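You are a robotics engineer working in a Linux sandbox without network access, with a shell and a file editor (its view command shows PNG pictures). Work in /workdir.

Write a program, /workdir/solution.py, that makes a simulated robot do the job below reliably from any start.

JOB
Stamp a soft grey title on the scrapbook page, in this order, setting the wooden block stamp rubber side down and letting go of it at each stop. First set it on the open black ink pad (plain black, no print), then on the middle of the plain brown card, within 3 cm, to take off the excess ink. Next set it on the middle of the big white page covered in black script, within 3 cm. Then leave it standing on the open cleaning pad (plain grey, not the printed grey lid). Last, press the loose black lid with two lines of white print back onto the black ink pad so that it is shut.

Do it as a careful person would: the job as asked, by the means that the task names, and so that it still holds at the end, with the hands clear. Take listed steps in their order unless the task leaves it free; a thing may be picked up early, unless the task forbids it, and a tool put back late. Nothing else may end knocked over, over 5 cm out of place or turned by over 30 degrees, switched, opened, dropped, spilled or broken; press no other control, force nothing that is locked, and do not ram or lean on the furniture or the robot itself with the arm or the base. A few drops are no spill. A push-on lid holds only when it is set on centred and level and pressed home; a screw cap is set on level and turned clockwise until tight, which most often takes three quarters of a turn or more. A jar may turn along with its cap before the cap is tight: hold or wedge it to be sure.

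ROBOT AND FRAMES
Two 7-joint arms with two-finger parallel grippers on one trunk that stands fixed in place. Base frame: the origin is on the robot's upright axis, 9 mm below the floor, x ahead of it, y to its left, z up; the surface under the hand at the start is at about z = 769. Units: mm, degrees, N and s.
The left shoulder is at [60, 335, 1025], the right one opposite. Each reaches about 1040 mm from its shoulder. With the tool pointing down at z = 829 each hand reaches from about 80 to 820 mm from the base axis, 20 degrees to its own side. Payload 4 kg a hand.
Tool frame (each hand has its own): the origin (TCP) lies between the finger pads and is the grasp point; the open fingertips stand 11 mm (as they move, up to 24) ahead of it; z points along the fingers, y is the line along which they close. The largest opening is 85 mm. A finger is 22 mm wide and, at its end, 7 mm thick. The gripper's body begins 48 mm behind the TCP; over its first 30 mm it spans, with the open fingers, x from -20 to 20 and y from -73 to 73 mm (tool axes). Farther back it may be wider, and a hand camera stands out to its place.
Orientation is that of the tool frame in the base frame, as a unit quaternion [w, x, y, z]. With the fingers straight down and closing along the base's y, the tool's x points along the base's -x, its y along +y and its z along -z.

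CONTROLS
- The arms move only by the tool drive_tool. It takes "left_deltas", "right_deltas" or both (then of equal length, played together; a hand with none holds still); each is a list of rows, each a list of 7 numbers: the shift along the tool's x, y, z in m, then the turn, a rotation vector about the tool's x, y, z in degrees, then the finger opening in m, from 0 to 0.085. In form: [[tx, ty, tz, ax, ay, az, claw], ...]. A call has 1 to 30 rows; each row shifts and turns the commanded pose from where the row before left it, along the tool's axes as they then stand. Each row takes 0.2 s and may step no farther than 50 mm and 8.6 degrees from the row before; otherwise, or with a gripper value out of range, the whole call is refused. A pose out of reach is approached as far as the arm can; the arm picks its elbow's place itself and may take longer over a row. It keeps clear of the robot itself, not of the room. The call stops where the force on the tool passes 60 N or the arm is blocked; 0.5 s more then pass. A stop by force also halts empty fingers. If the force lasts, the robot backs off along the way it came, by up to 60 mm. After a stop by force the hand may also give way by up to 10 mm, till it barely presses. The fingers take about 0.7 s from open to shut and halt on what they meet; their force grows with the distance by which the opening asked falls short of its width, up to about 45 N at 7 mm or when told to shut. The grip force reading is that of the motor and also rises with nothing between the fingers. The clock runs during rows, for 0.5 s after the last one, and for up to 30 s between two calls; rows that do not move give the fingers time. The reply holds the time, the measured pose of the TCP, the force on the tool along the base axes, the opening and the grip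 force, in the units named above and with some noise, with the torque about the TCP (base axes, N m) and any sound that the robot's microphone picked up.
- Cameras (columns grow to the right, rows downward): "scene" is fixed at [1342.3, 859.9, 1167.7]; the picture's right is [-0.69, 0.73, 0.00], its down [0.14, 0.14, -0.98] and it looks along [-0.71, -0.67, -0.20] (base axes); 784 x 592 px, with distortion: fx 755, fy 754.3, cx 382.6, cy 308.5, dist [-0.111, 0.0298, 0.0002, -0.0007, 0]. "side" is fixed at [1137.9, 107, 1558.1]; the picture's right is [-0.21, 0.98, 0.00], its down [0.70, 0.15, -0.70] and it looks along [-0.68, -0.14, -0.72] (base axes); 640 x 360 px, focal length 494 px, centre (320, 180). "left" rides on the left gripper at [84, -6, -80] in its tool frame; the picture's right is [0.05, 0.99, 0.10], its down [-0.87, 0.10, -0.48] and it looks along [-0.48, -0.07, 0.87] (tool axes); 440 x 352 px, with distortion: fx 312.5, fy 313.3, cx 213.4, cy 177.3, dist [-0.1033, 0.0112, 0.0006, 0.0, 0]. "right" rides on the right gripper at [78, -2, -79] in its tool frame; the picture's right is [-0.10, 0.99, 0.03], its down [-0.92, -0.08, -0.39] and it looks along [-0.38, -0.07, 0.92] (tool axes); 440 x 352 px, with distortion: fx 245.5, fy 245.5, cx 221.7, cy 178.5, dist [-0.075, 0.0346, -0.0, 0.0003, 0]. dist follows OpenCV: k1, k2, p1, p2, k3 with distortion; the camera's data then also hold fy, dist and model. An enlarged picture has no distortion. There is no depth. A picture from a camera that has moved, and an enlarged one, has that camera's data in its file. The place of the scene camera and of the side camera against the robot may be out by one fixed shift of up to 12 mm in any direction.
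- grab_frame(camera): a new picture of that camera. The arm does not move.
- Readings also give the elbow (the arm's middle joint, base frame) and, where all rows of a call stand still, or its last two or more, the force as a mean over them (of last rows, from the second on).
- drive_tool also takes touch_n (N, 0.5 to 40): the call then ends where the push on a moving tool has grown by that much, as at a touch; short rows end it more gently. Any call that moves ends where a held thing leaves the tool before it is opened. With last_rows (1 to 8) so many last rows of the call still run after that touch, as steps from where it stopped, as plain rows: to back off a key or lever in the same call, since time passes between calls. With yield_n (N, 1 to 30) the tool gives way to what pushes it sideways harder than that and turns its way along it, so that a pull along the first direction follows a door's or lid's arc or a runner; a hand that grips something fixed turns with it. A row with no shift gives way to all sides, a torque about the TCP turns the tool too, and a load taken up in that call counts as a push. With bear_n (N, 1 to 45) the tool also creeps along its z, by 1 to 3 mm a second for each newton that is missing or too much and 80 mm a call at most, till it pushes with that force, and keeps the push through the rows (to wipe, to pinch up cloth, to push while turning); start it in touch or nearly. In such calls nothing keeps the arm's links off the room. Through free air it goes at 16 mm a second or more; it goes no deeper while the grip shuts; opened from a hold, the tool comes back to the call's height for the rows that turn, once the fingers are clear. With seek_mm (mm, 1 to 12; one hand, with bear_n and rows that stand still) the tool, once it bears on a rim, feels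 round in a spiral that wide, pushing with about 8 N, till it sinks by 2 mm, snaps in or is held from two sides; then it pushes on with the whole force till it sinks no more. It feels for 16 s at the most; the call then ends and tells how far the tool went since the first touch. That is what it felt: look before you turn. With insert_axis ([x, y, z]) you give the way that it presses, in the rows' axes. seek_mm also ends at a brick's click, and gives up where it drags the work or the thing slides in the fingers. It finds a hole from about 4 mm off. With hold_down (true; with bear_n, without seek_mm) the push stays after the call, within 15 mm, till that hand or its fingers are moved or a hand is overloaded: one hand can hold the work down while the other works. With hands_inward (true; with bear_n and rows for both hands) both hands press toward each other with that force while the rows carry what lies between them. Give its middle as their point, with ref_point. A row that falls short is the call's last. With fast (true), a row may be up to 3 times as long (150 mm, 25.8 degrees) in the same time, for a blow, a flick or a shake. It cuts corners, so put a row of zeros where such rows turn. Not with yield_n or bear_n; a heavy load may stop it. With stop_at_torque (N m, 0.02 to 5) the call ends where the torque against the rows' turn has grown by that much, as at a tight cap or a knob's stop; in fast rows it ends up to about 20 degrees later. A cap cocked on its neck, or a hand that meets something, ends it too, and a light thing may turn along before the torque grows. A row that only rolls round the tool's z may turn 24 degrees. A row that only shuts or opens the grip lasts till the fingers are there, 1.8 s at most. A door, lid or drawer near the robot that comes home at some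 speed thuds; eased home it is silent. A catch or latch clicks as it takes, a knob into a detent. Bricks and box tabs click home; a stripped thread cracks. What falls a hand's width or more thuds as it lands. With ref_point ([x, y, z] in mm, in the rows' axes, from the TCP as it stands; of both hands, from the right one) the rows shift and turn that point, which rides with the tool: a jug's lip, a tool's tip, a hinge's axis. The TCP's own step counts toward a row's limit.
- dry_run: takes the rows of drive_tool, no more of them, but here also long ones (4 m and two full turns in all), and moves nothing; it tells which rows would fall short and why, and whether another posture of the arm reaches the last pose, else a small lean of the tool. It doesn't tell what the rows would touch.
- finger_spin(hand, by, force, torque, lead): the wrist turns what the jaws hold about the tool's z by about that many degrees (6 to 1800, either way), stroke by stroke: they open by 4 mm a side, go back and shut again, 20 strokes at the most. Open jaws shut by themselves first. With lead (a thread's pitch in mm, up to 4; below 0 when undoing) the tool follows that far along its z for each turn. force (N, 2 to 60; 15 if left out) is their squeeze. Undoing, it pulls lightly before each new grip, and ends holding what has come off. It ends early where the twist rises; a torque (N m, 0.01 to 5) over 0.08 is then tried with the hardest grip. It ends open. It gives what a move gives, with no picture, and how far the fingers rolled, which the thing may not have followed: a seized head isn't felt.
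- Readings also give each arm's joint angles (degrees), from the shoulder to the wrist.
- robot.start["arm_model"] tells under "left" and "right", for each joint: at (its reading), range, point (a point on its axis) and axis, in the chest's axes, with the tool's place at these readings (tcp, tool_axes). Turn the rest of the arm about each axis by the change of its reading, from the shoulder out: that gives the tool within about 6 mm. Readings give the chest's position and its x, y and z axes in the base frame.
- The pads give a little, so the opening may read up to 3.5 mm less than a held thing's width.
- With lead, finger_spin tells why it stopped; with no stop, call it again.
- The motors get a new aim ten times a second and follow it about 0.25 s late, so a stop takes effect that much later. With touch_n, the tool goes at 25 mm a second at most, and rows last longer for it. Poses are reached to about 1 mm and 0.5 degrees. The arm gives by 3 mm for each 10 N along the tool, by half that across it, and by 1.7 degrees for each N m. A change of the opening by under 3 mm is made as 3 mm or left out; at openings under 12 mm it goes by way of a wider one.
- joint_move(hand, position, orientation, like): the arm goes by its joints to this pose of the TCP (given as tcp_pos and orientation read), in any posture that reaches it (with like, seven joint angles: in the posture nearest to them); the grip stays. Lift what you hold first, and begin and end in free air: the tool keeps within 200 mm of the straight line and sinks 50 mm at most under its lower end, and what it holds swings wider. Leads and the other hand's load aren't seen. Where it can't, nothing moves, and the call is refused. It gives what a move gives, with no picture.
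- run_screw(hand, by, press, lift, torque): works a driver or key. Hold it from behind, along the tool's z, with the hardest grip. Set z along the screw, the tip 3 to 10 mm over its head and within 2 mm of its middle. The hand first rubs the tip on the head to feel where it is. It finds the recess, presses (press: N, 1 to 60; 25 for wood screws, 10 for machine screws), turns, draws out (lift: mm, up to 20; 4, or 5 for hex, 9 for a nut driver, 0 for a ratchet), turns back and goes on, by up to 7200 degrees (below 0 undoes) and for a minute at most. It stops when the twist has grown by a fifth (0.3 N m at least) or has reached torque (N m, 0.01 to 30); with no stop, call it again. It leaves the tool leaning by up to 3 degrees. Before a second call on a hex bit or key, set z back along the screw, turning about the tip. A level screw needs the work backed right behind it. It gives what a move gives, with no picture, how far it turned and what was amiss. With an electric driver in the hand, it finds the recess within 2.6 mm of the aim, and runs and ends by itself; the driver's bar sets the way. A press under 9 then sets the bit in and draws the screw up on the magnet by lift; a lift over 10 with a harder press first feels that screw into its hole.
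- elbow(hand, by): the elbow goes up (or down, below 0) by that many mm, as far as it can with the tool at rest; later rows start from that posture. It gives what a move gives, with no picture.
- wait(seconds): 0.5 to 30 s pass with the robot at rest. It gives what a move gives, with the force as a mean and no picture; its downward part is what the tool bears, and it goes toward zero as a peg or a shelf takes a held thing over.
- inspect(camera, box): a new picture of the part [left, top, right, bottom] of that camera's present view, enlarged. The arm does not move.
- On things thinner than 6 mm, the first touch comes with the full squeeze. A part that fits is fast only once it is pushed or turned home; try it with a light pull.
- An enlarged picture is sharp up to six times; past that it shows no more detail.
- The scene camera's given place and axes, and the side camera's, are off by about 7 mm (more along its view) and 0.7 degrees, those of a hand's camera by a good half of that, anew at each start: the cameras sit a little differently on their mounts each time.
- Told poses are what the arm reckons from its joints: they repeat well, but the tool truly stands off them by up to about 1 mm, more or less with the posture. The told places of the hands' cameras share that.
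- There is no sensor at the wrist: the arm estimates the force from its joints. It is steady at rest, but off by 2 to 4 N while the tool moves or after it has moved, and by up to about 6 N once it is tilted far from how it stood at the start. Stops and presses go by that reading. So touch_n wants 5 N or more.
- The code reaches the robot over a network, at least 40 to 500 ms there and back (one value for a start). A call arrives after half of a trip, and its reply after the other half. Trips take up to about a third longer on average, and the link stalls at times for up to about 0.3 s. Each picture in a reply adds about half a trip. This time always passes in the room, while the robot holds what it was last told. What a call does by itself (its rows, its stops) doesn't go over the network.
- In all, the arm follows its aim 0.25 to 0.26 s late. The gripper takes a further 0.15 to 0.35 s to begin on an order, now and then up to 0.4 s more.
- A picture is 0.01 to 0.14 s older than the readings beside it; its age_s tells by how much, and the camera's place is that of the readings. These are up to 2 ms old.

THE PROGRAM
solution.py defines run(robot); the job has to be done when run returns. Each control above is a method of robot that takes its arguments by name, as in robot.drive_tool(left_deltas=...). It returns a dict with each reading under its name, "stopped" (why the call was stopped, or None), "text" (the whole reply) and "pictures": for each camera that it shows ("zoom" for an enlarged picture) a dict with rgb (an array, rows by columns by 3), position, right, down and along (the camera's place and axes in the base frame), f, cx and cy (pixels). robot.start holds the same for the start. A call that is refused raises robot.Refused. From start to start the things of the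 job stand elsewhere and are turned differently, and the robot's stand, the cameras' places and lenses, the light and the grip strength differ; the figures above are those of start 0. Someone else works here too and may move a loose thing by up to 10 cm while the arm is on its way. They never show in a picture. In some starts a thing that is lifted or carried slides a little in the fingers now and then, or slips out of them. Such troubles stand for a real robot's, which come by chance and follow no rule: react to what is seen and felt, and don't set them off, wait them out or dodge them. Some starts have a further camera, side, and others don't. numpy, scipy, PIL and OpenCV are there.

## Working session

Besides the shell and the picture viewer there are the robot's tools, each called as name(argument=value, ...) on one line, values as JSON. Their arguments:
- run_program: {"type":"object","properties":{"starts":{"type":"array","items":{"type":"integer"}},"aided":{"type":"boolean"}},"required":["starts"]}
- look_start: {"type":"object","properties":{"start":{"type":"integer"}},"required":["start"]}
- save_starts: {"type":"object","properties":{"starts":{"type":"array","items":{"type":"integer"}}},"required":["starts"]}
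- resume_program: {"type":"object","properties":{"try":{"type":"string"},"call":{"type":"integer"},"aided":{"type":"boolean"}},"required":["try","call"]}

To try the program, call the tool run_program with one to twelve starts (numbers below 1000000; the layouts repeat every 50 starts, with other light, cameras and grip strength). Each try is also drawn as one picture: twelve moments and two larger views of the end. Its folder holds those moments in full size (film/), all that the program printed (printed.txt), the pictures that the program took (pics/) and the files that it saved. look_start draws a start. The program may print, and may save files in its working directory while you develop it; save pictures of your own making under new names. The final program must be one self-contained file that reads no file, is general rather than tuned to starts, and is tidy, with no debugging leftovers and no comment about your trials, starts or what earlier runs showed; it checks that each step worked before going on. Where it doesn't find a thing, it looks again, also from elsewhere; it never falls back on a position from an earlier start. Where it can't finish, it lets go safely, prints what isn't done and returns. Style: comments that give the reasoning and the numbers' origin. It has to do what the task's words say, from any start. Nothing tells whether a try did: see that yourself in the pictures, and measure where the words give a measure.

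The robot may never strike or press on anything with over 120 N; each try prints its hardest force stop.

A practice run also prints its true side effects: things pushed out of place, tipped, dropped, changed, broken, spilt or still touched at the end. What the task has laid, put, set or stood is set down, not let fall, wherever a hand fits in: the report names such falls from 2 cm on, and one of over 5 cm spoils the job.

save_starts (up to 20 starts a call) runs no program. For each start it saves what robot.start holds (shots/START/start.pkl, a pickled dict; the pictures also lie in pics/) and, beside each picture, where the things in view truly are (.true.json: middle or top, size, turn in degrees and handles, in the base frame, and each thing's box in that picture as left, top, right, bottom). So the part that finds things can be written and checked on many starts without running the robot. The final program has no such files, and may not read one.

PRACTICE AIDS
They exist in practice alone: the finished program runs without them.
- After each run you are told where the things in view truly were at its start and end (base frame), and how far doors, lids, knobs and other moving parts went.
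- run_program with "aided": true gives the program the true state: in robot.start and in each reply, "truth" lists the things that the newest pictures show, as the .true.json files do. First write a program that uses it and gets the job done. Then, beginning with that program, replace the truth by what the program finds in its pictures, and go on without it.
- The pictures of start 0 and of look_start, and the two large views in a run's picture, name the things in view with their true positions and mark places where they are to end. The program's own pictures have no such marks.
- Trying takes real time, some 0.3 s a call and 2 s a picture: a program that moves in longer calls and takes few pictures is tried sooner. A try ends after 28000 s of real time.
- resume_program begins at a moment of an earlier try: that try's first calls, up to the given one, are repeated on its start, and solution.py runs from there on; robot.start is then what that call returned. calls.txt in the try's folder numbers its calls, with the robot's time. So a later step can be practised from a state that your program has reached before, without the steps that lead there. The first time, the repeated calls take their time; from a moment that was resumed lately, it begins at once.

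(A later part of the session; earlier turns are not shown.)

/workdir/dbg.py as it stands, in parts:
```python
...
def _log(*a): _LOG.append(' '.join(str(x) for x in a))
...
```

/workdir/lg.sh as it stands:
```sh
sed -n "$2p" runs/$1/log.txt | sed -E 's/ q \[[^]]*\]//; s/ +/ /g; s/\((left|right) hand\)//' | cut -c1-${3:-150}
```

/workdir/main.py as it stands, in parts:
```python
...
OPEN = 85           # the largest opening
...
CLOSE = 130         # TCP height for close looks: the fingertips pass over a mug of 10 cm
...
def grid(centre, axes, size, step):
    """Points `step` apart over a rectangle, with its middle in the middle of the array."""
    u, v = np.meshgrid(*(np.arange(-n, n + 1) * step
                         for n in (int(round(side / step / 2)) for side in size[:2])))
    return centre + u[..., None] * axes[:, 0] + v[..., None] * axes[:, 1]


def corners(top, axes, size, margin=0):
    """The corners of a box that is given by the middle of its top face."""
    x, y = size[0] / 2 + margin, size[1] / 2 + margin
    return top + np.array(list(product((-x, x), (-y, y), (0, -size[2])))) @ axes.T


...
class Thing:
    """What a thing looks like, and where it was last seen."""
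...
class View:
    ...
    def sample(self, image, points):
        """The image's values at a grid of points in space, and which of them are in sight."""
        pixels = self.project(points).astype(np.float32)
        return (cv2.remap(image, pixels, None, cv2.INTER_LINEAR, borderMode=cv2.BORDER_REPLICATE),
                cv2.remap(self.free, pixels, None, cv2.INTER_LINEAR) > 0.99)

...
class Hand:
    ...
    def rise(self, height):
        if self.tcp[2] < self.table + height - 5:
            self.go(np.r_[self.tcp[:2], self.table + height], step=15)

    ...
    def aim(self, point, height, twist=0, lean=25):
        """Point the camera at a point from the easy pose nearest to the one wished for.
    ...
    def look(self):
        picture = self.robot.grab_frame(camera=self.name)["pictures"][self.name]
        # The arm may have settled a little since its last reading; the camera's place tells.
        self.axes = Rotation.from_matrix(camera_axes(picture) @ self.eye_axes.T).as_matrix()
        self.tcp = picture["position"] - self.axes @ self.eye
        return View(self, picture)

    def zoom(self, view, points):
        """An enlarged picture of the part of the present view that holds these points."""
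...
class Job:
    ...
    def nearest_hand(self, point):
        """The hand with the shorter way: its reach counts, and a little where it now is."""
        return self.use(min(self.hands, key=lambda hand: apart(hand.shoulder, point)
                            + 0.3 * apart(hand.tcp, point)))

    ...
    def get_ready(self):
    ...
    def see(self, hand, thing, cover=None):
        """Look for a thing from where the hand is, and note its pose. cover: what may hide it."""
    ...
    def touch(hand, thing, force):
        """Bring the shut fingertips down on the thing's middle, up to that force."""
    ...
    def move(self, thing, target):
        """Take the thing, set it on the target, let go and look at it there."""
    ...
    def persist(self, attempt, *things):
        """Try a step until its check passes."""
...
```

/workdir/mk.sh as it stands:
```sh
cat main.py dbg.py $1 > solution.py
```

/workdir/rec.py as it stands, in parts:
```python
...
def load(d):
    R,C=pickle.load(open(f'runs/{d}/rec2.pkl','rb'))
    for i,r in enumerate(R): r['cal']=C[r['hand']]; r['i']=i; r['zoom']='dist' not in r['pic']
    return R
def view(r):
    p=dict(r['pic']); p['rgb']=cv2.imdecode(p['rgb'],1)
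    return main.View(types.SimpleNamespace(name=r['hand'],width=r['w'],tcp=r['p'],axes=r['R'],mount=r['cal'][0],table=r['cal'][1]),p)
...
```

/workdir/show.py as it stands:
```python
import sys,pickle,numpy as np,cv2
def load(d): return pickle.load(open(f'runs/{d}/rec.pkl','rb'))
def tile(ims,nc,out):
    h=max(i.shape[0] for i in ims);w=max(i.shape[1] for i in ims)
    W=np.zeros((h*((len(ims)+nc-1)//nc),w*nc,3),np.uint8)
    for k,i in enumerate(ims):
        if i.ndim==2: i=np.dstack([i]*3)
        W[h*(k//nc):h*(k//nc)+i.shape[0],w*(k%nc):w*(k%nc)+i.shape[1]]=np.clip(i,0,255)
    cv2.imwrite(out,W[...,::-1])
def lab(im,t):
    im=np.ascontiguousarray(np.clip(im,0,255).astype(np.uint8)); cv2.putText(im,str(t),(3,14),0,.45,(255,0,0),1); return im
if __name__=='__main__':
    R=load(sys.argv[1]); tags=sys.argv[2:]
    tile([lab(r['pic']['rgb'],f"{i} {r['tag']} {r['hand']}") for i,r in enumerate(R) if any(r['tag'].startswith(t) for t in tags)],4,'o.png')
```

View /workdir/o.png

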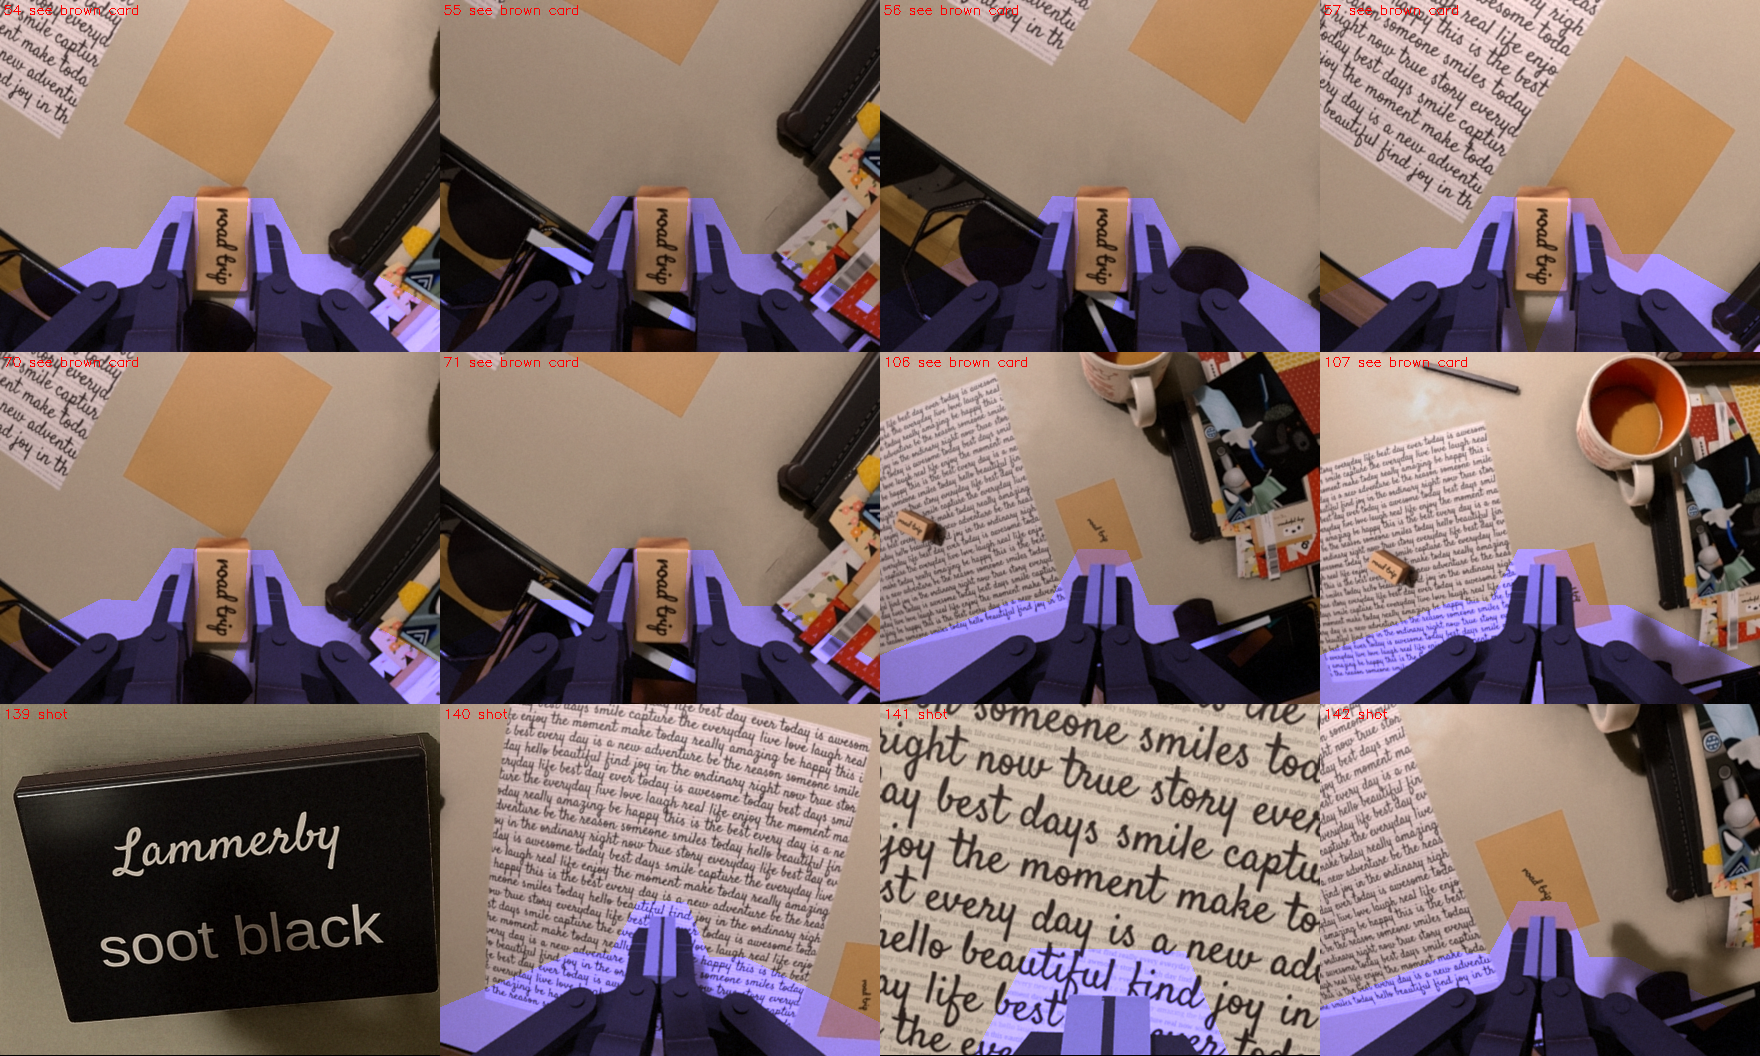

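```bash
cd /workdir && sh lg.sh 023_start17 318,404 170 | grep -vE "REFINE|SEARCH  |OUTLINE"; echo; for s in 10 23 24; do n=$(grep -n "Done: setting the stamp on the page" runs/023_start$s/log.txt | cut -d: -f1); sh lg.sh 023_start$s $((n-5)),$n 170; done
```

```text
 235 462.6 d right 3 [462.2, -458.1, 794.6] -67 19 F [-1.9, 0.2, 2.8] w 43.9 
 MOVED road trip stamp [463.0, -461.0, 784.0] -156.0 -> [464.0, -461.0, 777.0] -156.0 0
 236 464.1 d right 3 [462.5, -458.2, 792.1] -67 19 F [-1.9, 0.6, 3.2] w 43.9 ['touch_n'] 
 MOVED road trip stamp [464.0, -461.0, 777.0] -156.0 -> [464.0, -461.0, 775.0] -156.0 0
 237 466.0 d right 3 [462.6, -458.2, 792.3] -67 19 F [-1.9, 0.7, 3.4] w 60.0 
 MOVED road trip stamp [464.0, -461.0, 775.0] -156.0 -> [464.0, -461.0, 773.0] -157.0 0
 238 468.6 d right 9 [462.4, -458.5, 889.5] -67 19 F [-0.6, 0.8, 1.2] w 60.0 
 239 470.2 d right 3 [453.0, -449.3, 888.9] -67 19 F [0.4, -0.6, 2.7] w 84.7 
SEARCH #92 0.93
SEARCH #92 0.90
SEE stamp True #93 [ 463.86 -461.61 785.32] ((23.3), (26.0), (0.0)) ERR [-0.14 -0.61 -0.68] yaw 0.3 tilt 0.0/0
SPOT #94 [[(0.4, [463.0, -462.0])]]
SEE brown card True #95 [ 464.08 -462.05 759.32] ((3.5), (0.0), (0.0)) ERR [ 0.08 -1.05 0.32] yaw 0.0 tilt 0.0/None
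 244 477.3 d right 14 [470.4, -463.8, 890.2] -17 4 F [-0.5, 0.8, 1.8] w 0.0 
 245 479.8 d right 8 [471.1, -463.7, 818.6] -17 4 F [-2.0, -0.1, 2.2] w 0.0 
 246 483.6 d right 18 [470.7, -463.8, 809.4] -17 4 F [-1.7, 0.4, 2.2] w 0.0 ['touch_n'] stopped in row 15 : the force on the tool changed by as mu 
 247 486.2 d right 8 [470.4, -463.7, 889.6] -17 4 F [0.5, 0.0, -0.2] w 0.0 
TRY_STAMP brown card [0, 0, 14]
PRINT Done: setting the stamp on the brown card.
PLAN stamp>page 0.3 right q0 lean 16
 248 489.4 d right 12 [456.1, -471.1, 888.9] 23 16 F [-1.9, 1.0, 2.4] w 0.0 
 249 491.9 d right 3 [456.4, -471.0, 889.6] 23 16 F [-1.5, 0.6, 1.9] w 84.7 
SEARCH #96 0.92
SEARCH #96 0.86
SEE stamp True #97 [ 463.58 -461.41 785.32] ((23.3), (26.0), (0.0)) ERR [-0.42 -0.41 -0.68] yaw 0.3 tilt 0.0/0
 252 495.9 d right 3 [459.5, -463.0, 881.6] 23 16 F [-1.7, 0.3, 2.5] w 40.3 
 253 498.3 d right 7 [460.2, -462.3, 825.4] 23 16 F [-2.1, 0.4, 3.1] w 40.3 
 254 501.6 d right 12 [459.6, -462.6, 791.4] 23 16 F [-2.9, 1.4, 2.6] w 40.3 ['touch_n'] 
 255 503.4 d right 3 [459.6, -462.7, 791.6] 23 16 F [-2.9, 1.4, 2.6] w 32.4 
 256 506.3 d right 8 [459.8, -463.2, 794.7] 23 16 F [-2.6, 1.1, 0.1] w 24.0 ['touch_n'] 
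 MOVED road trip stamp [464.0, -461.0, 773.0] -157.0 -> [464.0, -461.0, 776.0] -157.0 0
 257 507.6 d right 2 [459.7, -463.1, 794.5] 23 16 F [-2.5, 1.2, 0.1] w 24.0 
 258 509.3 d right 4 [459.0, -462.8, 814.1] 23 16 F [-1.6, 0.0, -0.5] w 24.0 
 MOVED road trip stamp [464.0, -461.0, 776.0] -157.0 -> [463.0, -461.0, 795.0] -157.0 0
 259 512.4 d right 11 [482.2, -303.0, 812.9] 50 16 F [-1.9, -1.9, 1.1] w 24.0 
 MOVED road trip stamp [463.0, -461.0, 795.0] -157.0 -> [485.0, -300.0, 794.0] -130.0 1
SEARCH #98 0.80
SEE page True #98 [ 532.12 -243.08 759.32] ((0.0), (0.0), (0.0)) ERR [ 1.12 -1.08 0.32] yaw 0.0 tilt 0.0/None
SEARCH #99 0.88
SEAT_IN_HAND #100 [2.03 0.05 7.03] d [-0.24 -0.39 -0.16] [ 0.04 -0.64 0.04] ERR [-0.4 -0.21 -0.52] yaw -0.6 tilt 0.8/1
 263 516.5 d right 8 [529.8, -245.9, 803.7] 50 16 F [-2.9, -0.6, 1.4] w 24.0 
 MOVED road trip stamp [485.0, -300.0, 794.0] -130.0 -> [533.0, -242.0, 785.0] -130.0 0
SEARCH #101 0.87
SEAT_IN_HAND #102 [2.13 0.2 6.95] d [ 0.09 0.16 -0.08] [-0.06 0.1 -0.04] ERR [-0.51 -0.72 -0.71] yaw 0.0 tilt 0.2/0
 266 519.2 d right 3 [529.6, -246.1, 796.4] 50 17 F [-2.0, 0.3, 2.6] w 24.0 
 MOVED road trip stamp [533.0, -242.0, 785.0] -130.0 -> [532.0, -242.0, 777.0] -130.0 1
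 267 520.6 d right 3 [529.7, -246.4, 793.9] 50 17 F [-1.9, -0.1, 2.7] w 24.0 ['touch_n'] 
 MOVED road trip stamp [532.0, -242.0, 777.0] -130.0 -> [532.0, -242.0, 775.0] -130.0 1
 268 522.5 d right 3 [529.7, -246.4, 794.2] 50 17 F [-2.0, -0.1, 2.9] w 40.1 
 MOVED road trip stamp [532.0, -242.0, 775.0] -130.0 -> [533.0, -242.0, 773.0] -130.0 0
 269 525.2 d right 9 [529.8, -246.4, 889.2] 50 17 F [-1.8, -0.3, 0.4] w 40.1 
 270 527.2 d right 3 [528.2, -256.8, 889.3] 50 17 F [-1.6, 0.8, 1.5] w 85.2 
SEARCH #103 0.90
SEARCH #103 0.86
SEE stamp True #104 [ 532.92 -242.02 785.32] ((50.1), (26.0), (0.0)) ERR [-0.08 -0.02 -0.68] yaw 0.1 tilt 0.0/0
SEARCH #105 0.83
SEE page True #105 [ 532.23 -243.04 759.32] ((0.0), (0.0), (0.0)) ERR [ 1.23 -1.04 0.32] yaw 0.0 tilt 0.0/None
 274 532.9 d right 12 [540.3, -240.1, 890.1] 11 4 F [-2.1, -1.2, 1.6] w 0.0 
 275 535.4 d right 8 [539.6, -240.8, 818.1] 11 4 F [-1.1, 0.7, 2.3] w 0.0 
 276 539.2 d right 17 [540.4, -240.6, 809.4] 11 4 F [-1.3, 0.2, 2.3] w 0.0 ['touch_n'] stopped in row 15 : the force on the tool changed by as mu 
 277 542.0 d right 8 [539.5, -240.6, 889.6] 11 4 F [-1.3, 0.8, -0.4] w 0.0 
TRY_STAMP page [2, 0, 14]
PRINT Done: setting the stamp on the page.
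 278 544.7 d right 9 [539.9, -241.6, 989.0] 11 4 F [-2.1, -0.7, -0.6] w 0.0 
 279 547.9 d right 12 [445.1, -468.1, 988.2] -17 25 F [-1.1, 2.3, 2.3] w 0.0 
SPOT #106 [[(0.29, [462.0, -461.0])]]
SEE brown card False #106 [ 464.08 -462.05 759.32] ((3.5), (0.0), (0.0)) ERR [ 0.08 -1.05 0.32] yaw 0.0 tilt 0.0/None
 281 550.4 d right 5 [524.8, -439.5, 990.1] -11 25 F [-1.8, -0.2, 2.6] w 0.0 
SPOT #107 [[(0.15, [464.0, -460.0])]]
SEE brown card False #107 [ 464.08 -462.05 759.32] ((3.5), (0.0), (0.0)) ERR [ 0.08 -1.05 0.32] yaw 0.0 tilt 0.0/None
 283 553.5 d right 8 [381.2, -503.6, 988.8] -26 20 F [0.0, 1.1, 1.9] w 0.0 
SPOT #108 [[(0.39, [464.0, -461.0])]]
SEE brown card True #109 [ 463.81 -461.02 759.32] ((3.6), (0.0), (0.0)) ERR [-0.19 -0.02 0.32] yaw 0.0 tilt 0.0/None
PRINT Done: checking the print.
PLAN stamp>cleaning pad 3.5 right q0 lean 40
 288 561.0 d right 20 [502.9, -288.9, 889.3] 50 40 F [-2.6, 0.9, 2.5] w 0.0 
 289 563.5 d right 3 [502.7, -288.4, 889.6] 50 40 F [-2.4, 1.9, 2.0] w 84.7 
SEARCH #112 0.93
SEARCH #112 0.89

 169 334.9 d right 7 [654.2, -262.6, 891.7] 7 4 F [-1.2, -1.0, -0.5] w 0.0 
 170 337.4 d right 8 [654.8, -262.5, 821.5] 7 4 F [-1.4, -0.6, 1.1] w 0.0 
 171 341.6 d right 18 [655.1, -262.8, 812.3] 7 4 F [-0.9, -0.4, 1.3] w 0.0 ['touch_n'] stopped in row 17 : the force on the tool changed by as mu 
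 172 344.1 d right 8 [654.4, -262.8, 892.4] 7 4 F [-1.3, -1.2, -0.8] w 0.0 
TRY_STAMP page [2, 1, 13]
PRINT Done: setting the stamp on the page.
 195 331.1 d right 5 [650.0, -267.8, 900.0] 7 4 F [-1.0, 0.9, -0.5] w 0.0 
 196 333.4 d right 8 [649.4, -269.3, 828.1] 7 4 F [2.2, 0.8, 0.7] w 0.0 
 197 337.3 d right 17 [649.8, -269.0, 819.9] 7 4 F [1.0, 0.8, 0.9] w 0.0 ['touch_n'] stopped in row 16 : the force on the tool changed by as mu 
 198 339.6 d right 8 [649.3, -269.5, 899.1] 7 4 F [1.2, 1.6, 1.0] w 0.0 
TRY_STAMP page [3, 1, 13]
PRINT Done: setting the stamp on the page.
 169 325.0 d right 11 [596.8, -260.7, 899.7] 8 4 F [0.2, 1.0, 0.5] w 0.0 
 170 327.4 d right 8 [597.6, -260.7, 828.0] 8 4 F [-1.3, 1.3, 0.6] w 0.0 
 171 331.2 d right 17 [597.2, -260.8, 819.9] 8 4 F [-0.9, 1.5, 0.1] w 0.0 ['touch_n'] stopped in row 15 : the force on the tool changed by as mu 
 172 333.7 d right 8 [597.0, -261.1, 899.5] 8 4 F [-1.2, 0.6, -0.8] w 0.0 
TRY_STAMP page [2, 1, 13]
PRINT Done: setting the stamp on the page.
```

```bash
cd /workdir && cat > t11.py <<'E'
from rec import *
import glob
ims=[]
for d in sorted(glob.glob('runs/023*')):
    R=load(d[5:]); S=[r for r in R if r['tag']=='shot' and r['zoom']]
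    for r,k in ((S[3],'brown card'),(S[2],'page')):
        v=view(r); top,ax=r['known'][k]
        im,seen=v.sample(v.rgb,main.grid(top,ax,(64,50),0.15))
        im=im/np.percentile(im,80,axis=(0,1))
        if k=='page': im=np.clip((im-0.6)/0.45,0,1)
        ims.append(lab(np.clip(im*220,0,255),d[9:]+' '+k+' %.2f'%np.percentile(im.mean(2),0.5)))
tile(ims,4,'o.png')
E
python3 t11.py; ls runs/023_start17 runs/023_start17/film; grep -n "Done: setting the stamp on the ink" -B3 runs/023_start*/log.txt | cut -c1-110
```

```text
runs/023_start17:
calls.txt
film
film.png
log.txt
pics
printed.txt
rec2.pkl
solution.py

runs/023_start17/film:
00_0s.png
01_34s.png
02_61s.png
03_108s.png
04_147s.png
05_188s.png
06_236s.png
07_294s.png
08_367s.png
09_506s.png
10_624s.png
11_733s.png
runs/023_start10/log.txt-106-    108 226.3 d right 18 [616.0, 8.2, 824.5] 32 4 F [-1.8, -0.2, -0.4] w 0.0 q [ 
runs/023_start10/log.txt-107-    109 228.6 d right 7 [615.3, 8.4, 891.7] 32 4 F [-1.9, -0.4, -0.5] w 0.0 q [ 1
runs/023_start10/log.txt-108-TRY_STAMP ink pad [0, 0, 18]
runs/023_start10/log.txt:109:PRINT Done: setting the stamp on the ink pad.
--
runs/023_start17/log.txt-132-    126 257.6 d right 18 [570.5, 18.8, 821.2] 35 4 F [-2.7, -0.1, 3.0] w 0.0 q [ 
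runs/023_start17/log.txt-133-    127 259.9 d right 7 [569.5, 18.1, 889.8] 35 4 F [-1.7, 0.4, 0.5] w 0.0 q [ 16
runs/023_start17/log.txt-134-TRY_STAMP ink pad [1, 0, 19]
runs/023_start17/log.txt:135:PRINT Done: setting the stamp on the ink pad.
--
runs/023_start23/log.txt-104-    107 193.7 d right 18 [716.5, 2.2, 832.8] 27 12 F [0.7, 1.4, 0.5] w 0.0 q [ 13
runs/023_start23/log.txt-105-    108 195.8 d right 7 [716.1, 2.1, 899.5] 27 12 F [0.7, 1.2, -1.2] w 0.0 q [ 14
runs/023_start23/log.txt-106-TRY_STAMP ink pad [1, -1, 19]
runs/023_start23/log.txt:107:PRINT Done: setting the stamp on the ink pad.
--
runs/023_start24/log.txt-105-    108 217.4 d right 18 [594.3, -56.8, 831.7] 27 4 F [-0.3, 1.1, 2.0] w 0.0 q [ 
runs/023_start24/log.txt-106-    109 219.7 d right 7 [594.4, -56.9, 899.2] 27 4 F [-0.3, 1.2, -0.4] w 0.0 q [ 
runs/023_start24/log.txt-107-TRY_STAMP ink pad [0, 1, 19]
runs/023_start24/log.txt:108:PRINT Done: setting the stamp on the ink pad.
```

View /workdir/o.png

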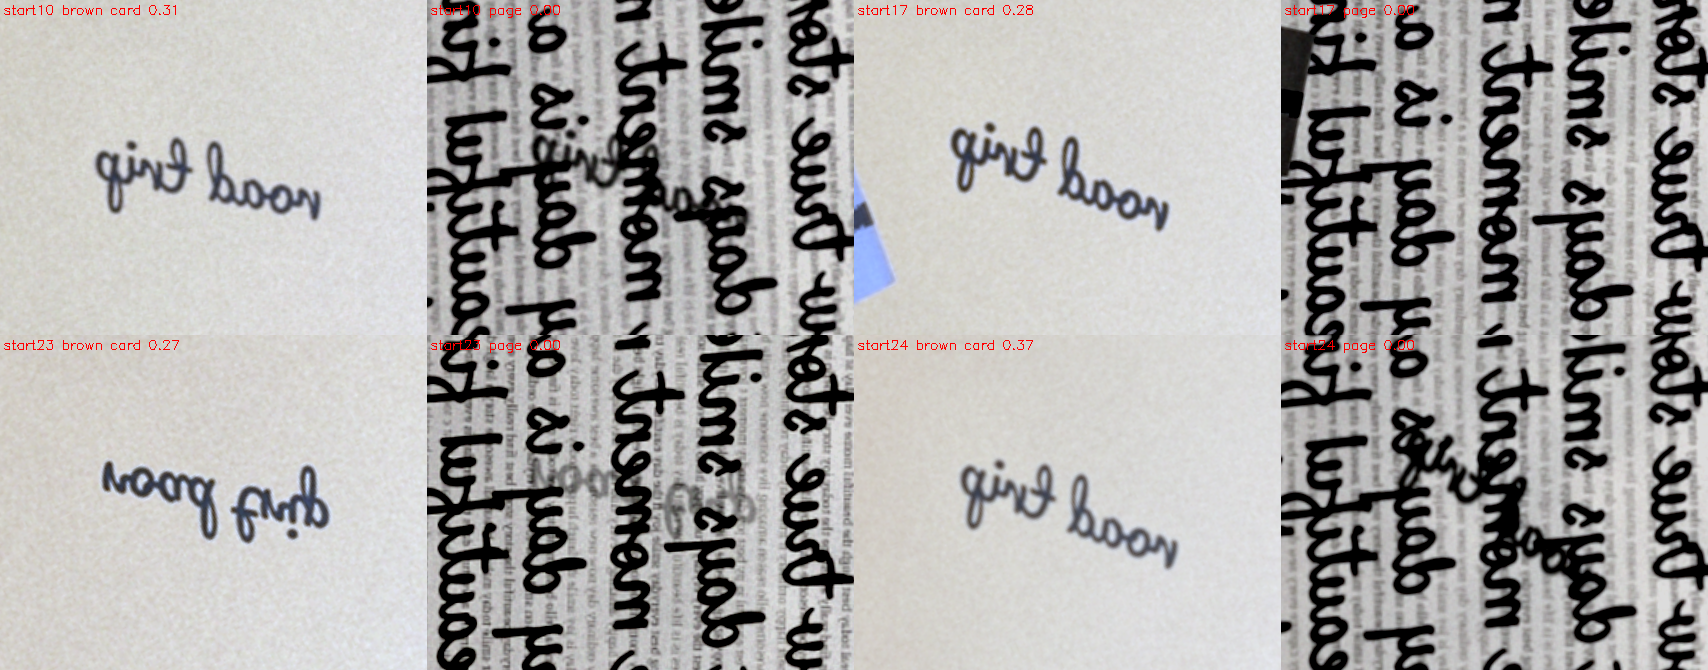

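```bash
cd /workdir
cat > x_ink.py <<'E'

def _run(s):
    s.card.least=0.2
    s.get_ready()
    s.persist(s.try_stamp,s.stamp,s.pad)
    c=s.card; see=s.see
    s.see=lambda h,t,**k: True if t.name=='slot' else see(h,t,**k)
    for k,press in enumerate([0,0,0,0,0,1,1,1,1,1]):
        t=Thing('slot',(40,20,1e-3),top=c.top+c.axes@[-24+48*(k//5),-24+12*(k%5),0],axes=c.axes)
        def att(st,t):
            h=s.move(st,t)
            if press: s.touch(h,st,9); h.rise(CLOSE)
        srch=s.search
        s.search=lambda th,*a: None if th.name=='slot' else srch(th,*a)
        _log('SLOT',k,press); s.persist(att,s.stamp,t); s.search=srch
    s.persist(s.try_stamp,s.stamp,s.cleaner)
    h=s.nearest_hand(c.top); h.opening=OPEN; h.aim(c.top,CLOSE); _TAG[0]='shot'; h.zoom(h.look(),corners(c.top,c.axes,c.size))
Job.run=_run
E
sh mk.sh x_ink.py
```

```text
(no output)
```

run_program(starts=[17,23,24], aided=true)

```text
start 17: the program ran to its end; ended at 896 s after 481 calls; force stops 0; side effects: none; picture: runs/024_start17/film.png
truly, at the start (base frame, mm): road trip stamp middle [440.0, -38.0, 772.0], turned -153.0 degrees; black ink pad middle [563.0, 14.0, 765.0], turned 64.0 degrees; kraft card middle [464.0, -462.0, 759.0], its own corners [[411.0, -427.0, 759.0], [416.0, -503.0, 759.0], [517.0, -496.0, 759.0], [512.0, -420.0, 759.0]], 100% lying open; script scrapbook page middle [531.0, -242.0, 759.0], its own corners [[376.0, -92.0, 759.0], [381.0, -397.0, 759.0], [686.0, -392.0, 759.0], [681.0, -88.0, 759.0]], 100% lying open; stamp cleaning pad middle [909.0, -98.0, 765.0], turned -172.0 degrees; embossing crank middle [570.0, 353.0, 882.0], turned to 0.0 degrees (shut 0.0, open 1440.0); glue stick cap middle [422.0, 327.0, 839.0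], turned -136.0 degrees; glue stick middle [422.0, 327.0, 800.0], turned -136.0 degrees; pink dotted paper middle [561.0, 178.0, 760.0], its own corners [[476.0, 245.0, 760.0], [494.0, 94.0, 760.0], [645.0, 111.0, 760.0], [628.0, 263.0, 760.0]], 100% lying open; green sprig paper middle [567.0, 187.0, 760.0], its own corners [[488.0, 261.0, 760.0], [493.0, 108.0, 760.0], [645.0, 112.0, 760.0], [641.0, 265.0, 760.0]], 100% lying open; yellow check paper middle [573.0, 195.0, 759.0], its own corners [[501.0, 275.0, 759.0], [492.0, 123.0, 759.0], [644.0, 114.0, 759.0], [653.0, 266.0, 759.0]], 100% lying open; mint card middle [398.0, 158.0, 759.0], its own corners [[345.0, 193.0, 759.0], [350.0, 117.0, 759.0], [451.0, 123.0, 759.0], [446.0, 199.0, 759.0]], 100% lying open; ink dauber middle [346.0, 322.0, 787.0], turned -89.0 degrees; paper burnisher middle [393.0, 54.0, 762.0], turned 33.0 degrees; embossing folder's lid middle [462.0, 456.0, 797.0], turned to -0.0 degrees (shut 0.0, open 110.0); blank gift tag middle [671.0, 326.0, 759.0], its own corners [[700.0, 348.0, 759.0], [631.0, 348.0, 759.0], [631.0, 303.0, 759.0], [700.0, 303.0, 759.0]], 100% lying open
truly, at the end (base frame, mm): road trip stamp middle [911.0, -98.0, 784.0], turned -64.0 degrees; black ink pad middle [563.0, 15.0, 765.0], turned 64.0 degrees; kraft card middle [464.0, -460.0, 759.0], its own corners [[412.0, -424.0, 759.0], [415.0, -500.0, 759.0], [517.0, -496.0, 759.0], [514.0, -420.0, 759.0]], 100% lying open; script scrapbook page middle [531.0, -242.0, 759.0], its own corners [[376.0, -92.0, 759.0], [381.0, -397.0, 759.0], [686.0, -392.0, 759.0], [681.0, -88.0, 759.0]], 100% lying open; stamp cleaning pad middle [910.0, -98.0, 765.0], turned -172.0 degrees; yellow honeycomb tag middle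 [449.0, -611.0, 773.0], its own corners [[446.0, -594.0, 772.0], [439.0, -627.0, 774.0], [456.0, -629.0, 774.0], [456.0, -594.0, 772.0]], 100% lying open; cream paper strip middle [505.0, -606.0, 772.0], its own corners [[429.0, -595.0, 772.0], [428.0, -612.0, 772.0], [581.0, -617.0, 772.0], [581.0, -600.0, 772.0]], 100% lying open; floral die cut middle [422.0, -620.0, 774.0], its own corners [[416.0, -598.0, 774.0], [410.0, -639.0, 773.0], [429.0, -642.0, 774.0], [435.0, -600.0, 774.0]], 100% lying open; narrow paper strip middle [412.0, -617.0, 772.0], its own corners [[363.0, -604.0, 771.0], [362.0, -613.0, 771.0], [461.0, -629.0, 773.0], [462.0, -621.0, 773.0]], 100% lying open; orange paper strip middle [445.0, -638.0, 774.0], its own corners [[398.0, -630.0, 775.0], [398.0, -641.0, 774.0], [492.0, -647.0, 773.0], [493.0, -636.0, 774.0]], 100% lying open; black paper pennant middle [416.0, -638.0, 774.0], its own corners [[420.0, -624.0, 774.0], [408.0, -640.0, 774.0], [422.0, -644.0, 774.0], [420.0, -624.0, 774.0]], 100% lying open; coffee mug middle [621.0, -543.0, 806.0], turned -93.0 degrees; black paper pennant middle [399.0, -634.0, 773.0], its own corners [[404.0, -621.0, 773.0], [391.0, -636.0, 773.0], [404.0, -641.0, 773.0], [404.0, -621.0, 773.0]], 100% lying open; sage flowered scrap middle [376.0, -629.0, 771.0], its own corners [[359.0, -612.0, 770.0], [357.0, -644.0, 770.0], [393.0, -647.0, 772.0], [395.0, -615.0, 772.0]], 100% lying open; mini album middle [498.0, -652.0, 766.0], turned -90.0 degrees; gear lever photo middle [507.0, -656.0, 776.0], its own corners [[430.0, -605.0, 779.0], [430.0, -707.0, 774.0], [583.0, -707.0, 774.0], [583.0, -606.0, 779.0]], 100% lying open
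truly, parts that move: embossing crank turns from 0 (shut) to 1440 (open) degrees: 0 at the start, 0 to 0 on the way, 0 at the end; embossing folder's lid turns from 0 (shut) to 110 (open) degrees: -0 at the start, -0 to -0 on the way, -0 at the end; embossing folder slides from 0 (shut) to 200 (open) mm: 0 at the start, 0 to 0 on the way, 0 at the end; paper pad's cover turns from 0 (shut) to 180 (open) degrees: -0 at the start, -0 to -0 on the way, -0 at the end; punch lever turns from 0 (shut) to 12 (open) degrees: -0 at the start, -0 to -0 on the way, -0 at the end; album cover turns from 0 (shut) to 180 (open) degrees: -0 at the start, -0 to -0 on the way, -0 at the end
Trouble with the stamp: it wasn't under the fingers. Looking again.
Trouble with the stamp: it wasn't under the fingers. Looking again.

start 23: the program ran to its end; ended at 744 s after 456 calls; force stops 0; side effects: none; picture: runs/024_start23/film.png
truly, at the start (base frame, mm): road trip stamp middle [530.0, -27.0, 782.0], turned 29.0 degrees; black ink pad middle [712.0, 1.0, 775.0], turned -118.0 degrees; kraft card middle [573.0, -490.0, 769.0], its own corners [[520.0, -455.0, 769.0], [525.0, -531.0, 769.0], [626.0, -525.0, 769.0], [621.0, -449.0, 769.0]], 100% lying open; script scrapbook page middle [640.0, -271.0, 769.0], its own corners [[485.0, -121.0, 769.0], [490.0, -426.0, 769.0], [795.0, -420.0, 769.0], [790.0, -116.0, 769.0]], 100% lying open; stamp cleaning pad middle [811.0, -219.0, 775.0], turned 17.0 degrees; mint card middle [506.0, 129.0, 769.0], its own corners [[453.0, 164.0, 769.0], [458.0, 88.0, 769.0], [559.0, 95.0, 769.0], [555.0, 171.0, 769.0]], 100% lying open; paper burnisher middle [515.0, 35.0, 772.0], turned 11.0 degrees; glue stick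 cap middle [608.0, 287.0, 849.0], turned -78.0 degrees; ink dauber middle [455.0, 294.0, 797.0], turned -89.0 degrees; glue stick middle [608.0, 287.0, 809.0], turned -78.0 degrees; pink dotted paper middle [669.0, 150.0, 770.0], its own corners [[585.0, 217.0, 770.0], [602.0, 66.0, 770.0], [754.0, 83.0, 770.0], [736.0, 235.0, 770.0]], 100% lying open; green sprig paper middle [675.0, 158.0, 770.0], its own corners [[597.0, 232.0, 770.0], [601.0, 80.0, 770.0], [753.0, 84.0, 770.0], [749.0, 237.0, 770.0]], 100% lying open; yellow check paper middle [681.0, 166.0, 769.0], its own corners [[609.0, 247.0, 769.0], [600.0, 95.0, 769.0], [753.0, 86.0, 769.0], [762.0, 238.0, 769.0]], 100% lying open; embossing crank middle [717.0, 345.0, 892.0], turned to 0.0 degrees (shut 0.0, open 1440.0); journaling pen middle [854.0, -346.0, 773.0], turned -103.0 degrees; long white offcut middle [395.0, -588.0, 767.0], its own corners [[385.0, -509.0, 767.0], [396.0, -667.0, 767.0], [405.0, -666.0, 767.0], [394.0, -509.0, 767.0]], 100% lying open
truly, at the end (base frame, mm): road trip stamp middle [812.0, -219.0, 794.0], turned 17.0 degrees; black ink pad middle [718.0, 11.0, 775.0], turned -118.0 degrees; kraft card middle [576.0, -490.0, 769.0], its own corners [[524.0, -454.0, 769.0], [526.0, -530.0, 769.0], [628.0, -527.0, 769.0], [625.0, -450.0, 769.0]], 100% lying open; script scrapbook page middle [640.0, -271.0, 769.0], its own corners [[485.0, -122.0, 769.0], [491.0, -427.0, 769.0], [796.0, -420.0, 769.0], [790.0, -116.0, 769.0]], 100% lying open; stamp cleaning pad middle [811.0, -219.0, 775.0], turned 17.0 degrees; yellow honeycomb tag middle [557.0, -638.0, 783.0], its own corners [[555.0, -621.0, 783.0], [545.0, -653.0, 784.0], [562.0, -656.0, 784.0], [564.0, -622.0, 783.0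]], 100% lying open; narrow paper strip middle [521.0, -645.0, 783.0], its own corners [[473.0, -633.0, 782.0], [471.0, -641.0, 782.0], [570.0, -658.0, 783.0], [571.0, -649.0, 783.0]], 100% lying open; floral die cut middle [531.0, -648.0, 784.0], its own corners [[524.0, -626.0, 784.0], [520.0, -668.0, 784.0], [539.0, -670.0, 784.0], [543.0, -628.0, 784.0]], 100% lying open; cream paper strip middle [613.0, -634.0, 782.0], its own corners [[537.0, -623.0, 782.0], [537.0, -640.0, 782.0], [689.0, -645.0, 783.0], [689.0, -629.0, 783.0]], 100% lying open; long white offcut middle [395.0, -588.0, 767.0], its own corners [[385.0, -509.0, 767.0], [396.0, -667.0, 767.0], [405.0, -666.0, 767.0], [394.0, -509.0, 767.0]], 100% lying open; black paper pennant middle [509.0, -663.0, 784.0], its own corners [[513.0, -650.0, 784.0], [501.0, -665.0, 783.0], [514.0, -669.0, 784.0], [513.0, -650.0, 784.0]], 100% lying open; black paper pennant middle [525.0, -666.0, 784.0], its own corners [[529.0, -653.0, 784.0], [517.0, -669.0, 784.0], [531.0, -672.0, 784.0], [529.0, -653.0, 784.0]], 100% lying open; sage flowered scrap middle [486.0, -658.0, 781.0], its own corners [[469.0, -641.0, 781.0], [466.0, -672.0, 781.0], [502.0, -675.0, 782.0], [505.0, -643.0, 782.0]], 100% lying open; orange paper strip middle [555.0, -667.0, 784.0], its own corners [[508.0, -659.0, 785.0], [507.0, -670.0, 785.0], [602.0, -675.0, 784.0], [603.0, -664.0, 784.0]], 100% lying open; black paper pennant middle [487.0, -674.0, 783.0], its own corners [[491.0, -661.0, 783.0], [479.0, -677.0, 783.0], [493.0, -680.0, 783.0], [491.0, -661.0, 783.0]], 100% lying open; coffee mug middle [730.0, -571.0, 816.0], turned -93.0 degrees
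truly, parts that move: embossing crank turns from 0 (shut) to 1440 (open) degrees: 0 at the start, 0 to 0 on the way, 0 at the end; embossing folder's lid turns from 0 (shut) to 110 (open) degrees: -0 at the start, -0 to -0 on the way, -0 at the end; embossing folder slides from 0 (shut) to 200 (open) mm: 0 at the start, 0 to 0 on the way, 0 at the end; paper pad's cover turns from 0 (shut) to 180 (open) degrees: -0 at the start, -0 to -0 on the way, -0 at the end; album cover turns from 0 (shut) to 180 (open) degrees: -0 at the start, -0 to -0 on the way, -0 at the end
Trouble with the stamp: it slipped out of the fingers. Looking again.
Trouble with the stamp: it slipped out of the fingers. Looking again.
Trouble with the stamp: it slipped out of the fingers. Looking again.

start 24: the program ran to its end; ended at 725 s after 407 calls; force stops 0; side effects: none; picture: runs/024_start24/film.png
truly, at the start (base frame, mm): road trip stamp middle [595.0, 26.0, 782.0], turned -101.0 degrees; black ink pad middle [588.0, -62.0, 775.0], turned 89.0 degrees; kraft card middle [513.0, -481.0, 770.0], its own corners [[461.0, -444.0, 770.0], [463.0, -521.0, 770.0], [565.0, -518.0, 770.0], [562.0, -442.0, 770.0]], 100% lying open; script scrapbook page middle [587.0, -264.0, 770.0], its own corners [[438.0, -109.0, 770.0], [432.0, -414.0, 770.0], [737.0, -420.0, 770.0], [743.0, -115.0, 770.0]], 100% lying open; stamp cleaning pad middle [887.0, 2.0, 775.0], turned -150.0 degrees; glue stick cap middle [477.0, 324.0, 849.0], turned -65.0 degrees; embossing crank middle [663.0, 345.0, 892.0], turned to 0.0 degrees (shut 0.0, open 1440.0); glue stick middle [477.0, 324.0, 810.0], turned -65.0 degrees; ink dauber middle [422.0, 306.0, 797.0], turned -91.0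 degrees; mint card middle [468.0, 140.0, 770.0], its own corners [[416.0, 177.0, 770.0], [418.0, 101.0, 770.0], [520.0, 104.0, 770.0], [517.0, 180.0, 770.0]], 100% lying open; pink dotted paper middle [631.0, 155.0, 770.0], its own corners [[549.0, 225.0, 770.0], [561.0, 73.0, 770.0], [713.0, 85.0, 770.0], [701.0, 237.0, 770.0]], 100% lying open; green sprig paper middle [637.0, 163.0, 770.0], its own corners [[562.0, 240.0, 770.0], [561.0, 87.0, 770.0], [713.0, 86.0, 770.0], [714.0, 239.0, 770.0]], 100% lying open; yellow check paper middle [643.0, 171.0, 770.0], its own corners [[575.0, 254.0, 770.0], [560.0, 102.0, 770.0], [712.0, 88.0, 770.0], [726.0, 240.0, 770.0]], 100% lying open; paper burnisher middle [458.0, 14.0, 772.0], turned -6.0 degrees; embossing folder's lid middle [559.0, 453.0, 807.0], turned to -0.0 degrees (shut 0.0, open 110.0); embossing folder middle [562.0, 453.0, 802.0], slid to 0.0 (shut 0.0, open 200.0)
truly, at the end (base frame, mm): road trip stamp middle [887.0, 3.0, 794.0], turned -160.0 degrees; black ink pad middle [588.0, -62.0, 775.0], turned 89.0 degrees; kraft card middle [513.0, -479.0, 770.0], its own corners [[460.0, -443.0, 770.0], [463.0, -519.0, 770.0], [565.0, -515.0, 770.0], [562.0, -439.0, 770.0]], 100% lying open; script scrapbook page middle [587.0, -264.0, 770.0], its own corners [[438.0, -109.0, 770.0], [432.0, -414.0, 770.0], [737.0, -420.0, 770.0], [743.0, -115.0, 770.0]], 100% lying open; stamp cleaning pad middle [888.0, 2.0, 775.0], turned -150.0 degrees; yellow honeycomb tag middle [493.0, -630.0, 782.0], its own corners [[491.0, -612.0, 782.0], [483.0, -646.0, 783.0], [499.0, -648.0, 783.0], [500.0, -614.0, 782.0]], 100% lying open; narrow paper strip middle [455.0, -635.0, 781.0], its own corners [[407.0, -621.0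, 780.0], [406.0, -629.0, 780.0], [504.0, -649.0, 782.0], [505.0, -641.0, 782.0]], 100% lying open; floral die cut middle [466.0, -638.0, 783.0], its own corners [[460.0, -616.0, 783.0], [453.0, -657.0, 783.0], [472.0, -660.0, 783.0], [478.0, -619.0, 783.0]], 100% lying open; cream paper strip middle [548.0, -627.0, 782.0], its own corners [[473.0, -614.0, 782.0], [472.0, -630.0, 782.0], [624.0, -640.0, 782.0], [625.0, -624.0, 782.0]], 100% lying open; black paper pennant middle [442.0, -651.0, 782.0], its own corners [[447.0, -638.0, 783.0], [434.0, -653.0, 782.0], [447.0, -658.0, 783.0], [447.0, -638.0, 783.0]], 100% lying open; long white offcut middle [332.0, -573.0, 768.0], its own corners [[324.0, -494.0, 768.0], [330.0, -652.0, 768.0], [339.0, -652.0, 768.0], [333.0, -494.0, 768.0]], 100% lying open; black paper pennant middle [459.0, -656.0, 783.0], its own corners [[463.0, -642.0, 783.0], [450.0, -658.0, 783.0], [464.0, -662.0, 783.0], [463.0, -642.0, 783.0]], 100% lying open; sage flowered scrap middle [419.0, -646.0, 780.0], its own corners [[403.0, -628.0, 779.0], [400.0, -660.0, 780.0], [435.0, -664.0, 781.0], [439.0, -632.0, 781.0]], 100% lying open; orange paper strip middle [488.0, -657.0, 783.0], its own corners [[441.0, -648.0, 784.0], [440.0, -659.0, 784.0], [535.0, -667.0, 783.0], [536.0, -656.0, 783.0]], 100% lying open; white square card middle [472.0, -676.0, 782.0], its own corners [[439.0, -634.0, 782.0], [429.0, -710.0, 781.0], [505.0, -719.0, 782.0], [514.0, -643.0, 782.0]], 100% lying open; mini album middle [540.0, -672.0, 775.0], turned -92.0 degrees
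truly, parts that move: embossing crank turns from 0 (shut) to 1440 (open) degrees: 0 at the start, 0 to 0 on the way, 0 at the end; embossing folder's lid turns from 0 (shut) to 110 (open) degrees: -0 at the start, -0 to -0 on the way, -0 at the end; embossing folder slides from 0 (shut) to 200 (open) mm: 0 at the start, 0 to 0 on the way, 0 at the end; paper pad's cover turns from 0 (shut) to 180 (open) degrees: -0 at the start, -0 to -0 on the way, -0 at the end; album cover turns from 0 (shut) to 180 (open) degrees: -0 at the start, -0 to -0 on the way, -0 at the end
```

```bash
cd /workdir && cat > t11.py <<'E'
from rec import *
import glob
ims=[]
for d in sorted(glob.glob('runs/%s*'%sys.argv[1])):
    R=load(d[5:]); S=[r for r in R if r['tag']=='shot' and r['zoom']]
    for r in S:
        v=view(r); top,ax=r['known']['brown card']
        im,seen=v.sample(v.rgb,main.grid(top,ax,(106,80),0.2))
        im=im/np.percentile(im,60,axis=(0,1))
        im=np.clip((im-0.4)/0.7,0,1)
        ims.append(lab(np.clip(im*240,0,255),d[9:]))
tile(ims,3,'o.png')
E
python3 t11.py 024; grep -n "under the fingers" -B4 runs/024_start17/log.txt | sed -E 's/ q \[[^]]*\]//' | cut -c1-150; grep -nE "SLOT|PRINT|MOVED (kraft|black ink pad )" runs/024_start23/log.txt | cut -c1-100
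```

```text
563-    400 753.6 d right 23 [901.5, -101.1, 886.0] 15 40 F [-2.3, 1.5, 3.1] w 0.0   
564-    401 755.0 d right 3 [903.0, -101.9, 889.7] 16 40 F [-1.9, 2.4, 2.6] w 0.0   
565-    402 757.3 d right 7 [902.8, -101.1, 829.2] 15 40 F [-1.5, 2.1, 3.9] w 0.0   
566-    403 761.6 d right 17 [903.5, -100.0, 821.7] 15 40 F [-3.6, 1.6, 11.1] w 0.0 ['touch_n']  
567:PRINT Trouble with the stamp: it wasn't under the fingers. Looking again.
--
621-    438 817.7 d right 5 [901.6, -101.5, 889.8] 16 40 F [-2.3, 1.1, 3.4] w 0.0   
622-    439 820.0 d right 7 [901.3, -102.0, 829.7] 15 40 F [-2.2, 1.9, 3.3] w 0.0   
623-    440 824.5 d right 18 [902.9, -101.2, 822.2] 16 40 F [-4.6, 0.1, 10.9] w 0.0 ['touch_n']  
624-      MOVED road trip stamp [909.0, -98.0, 784.0] -63.0 -> [911.0, -98.0, 784.0] -63.0 0
625:PRINT Trouble with the stamp: it wasn't under the fingers. Looking again.
85:      MOVED black ink pad [712.0, 1.0, 775.0] -118.0 -> [718.0, 11.0, 775.0] -118.0 0
105:SLOT 0 0
124:PRINT Trouble with the stamp: it slipped out of the fingers. Looking again.
151:PRINT Trouble with the stamp: it slipped out of the fingers. Looking again.
200:SLOT 1 0
239:SLOT 2 0
278:SLOT 3 0
297:PRINT Trouble with the stamp: it slipped out of the fingers. Looking again.
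344:SLOT 4 0
383:SLOT 5 1
426:SLOT 6 1
469:SLOT 7 1
512:SLOT 8 1
555:SLOT 9 1
```

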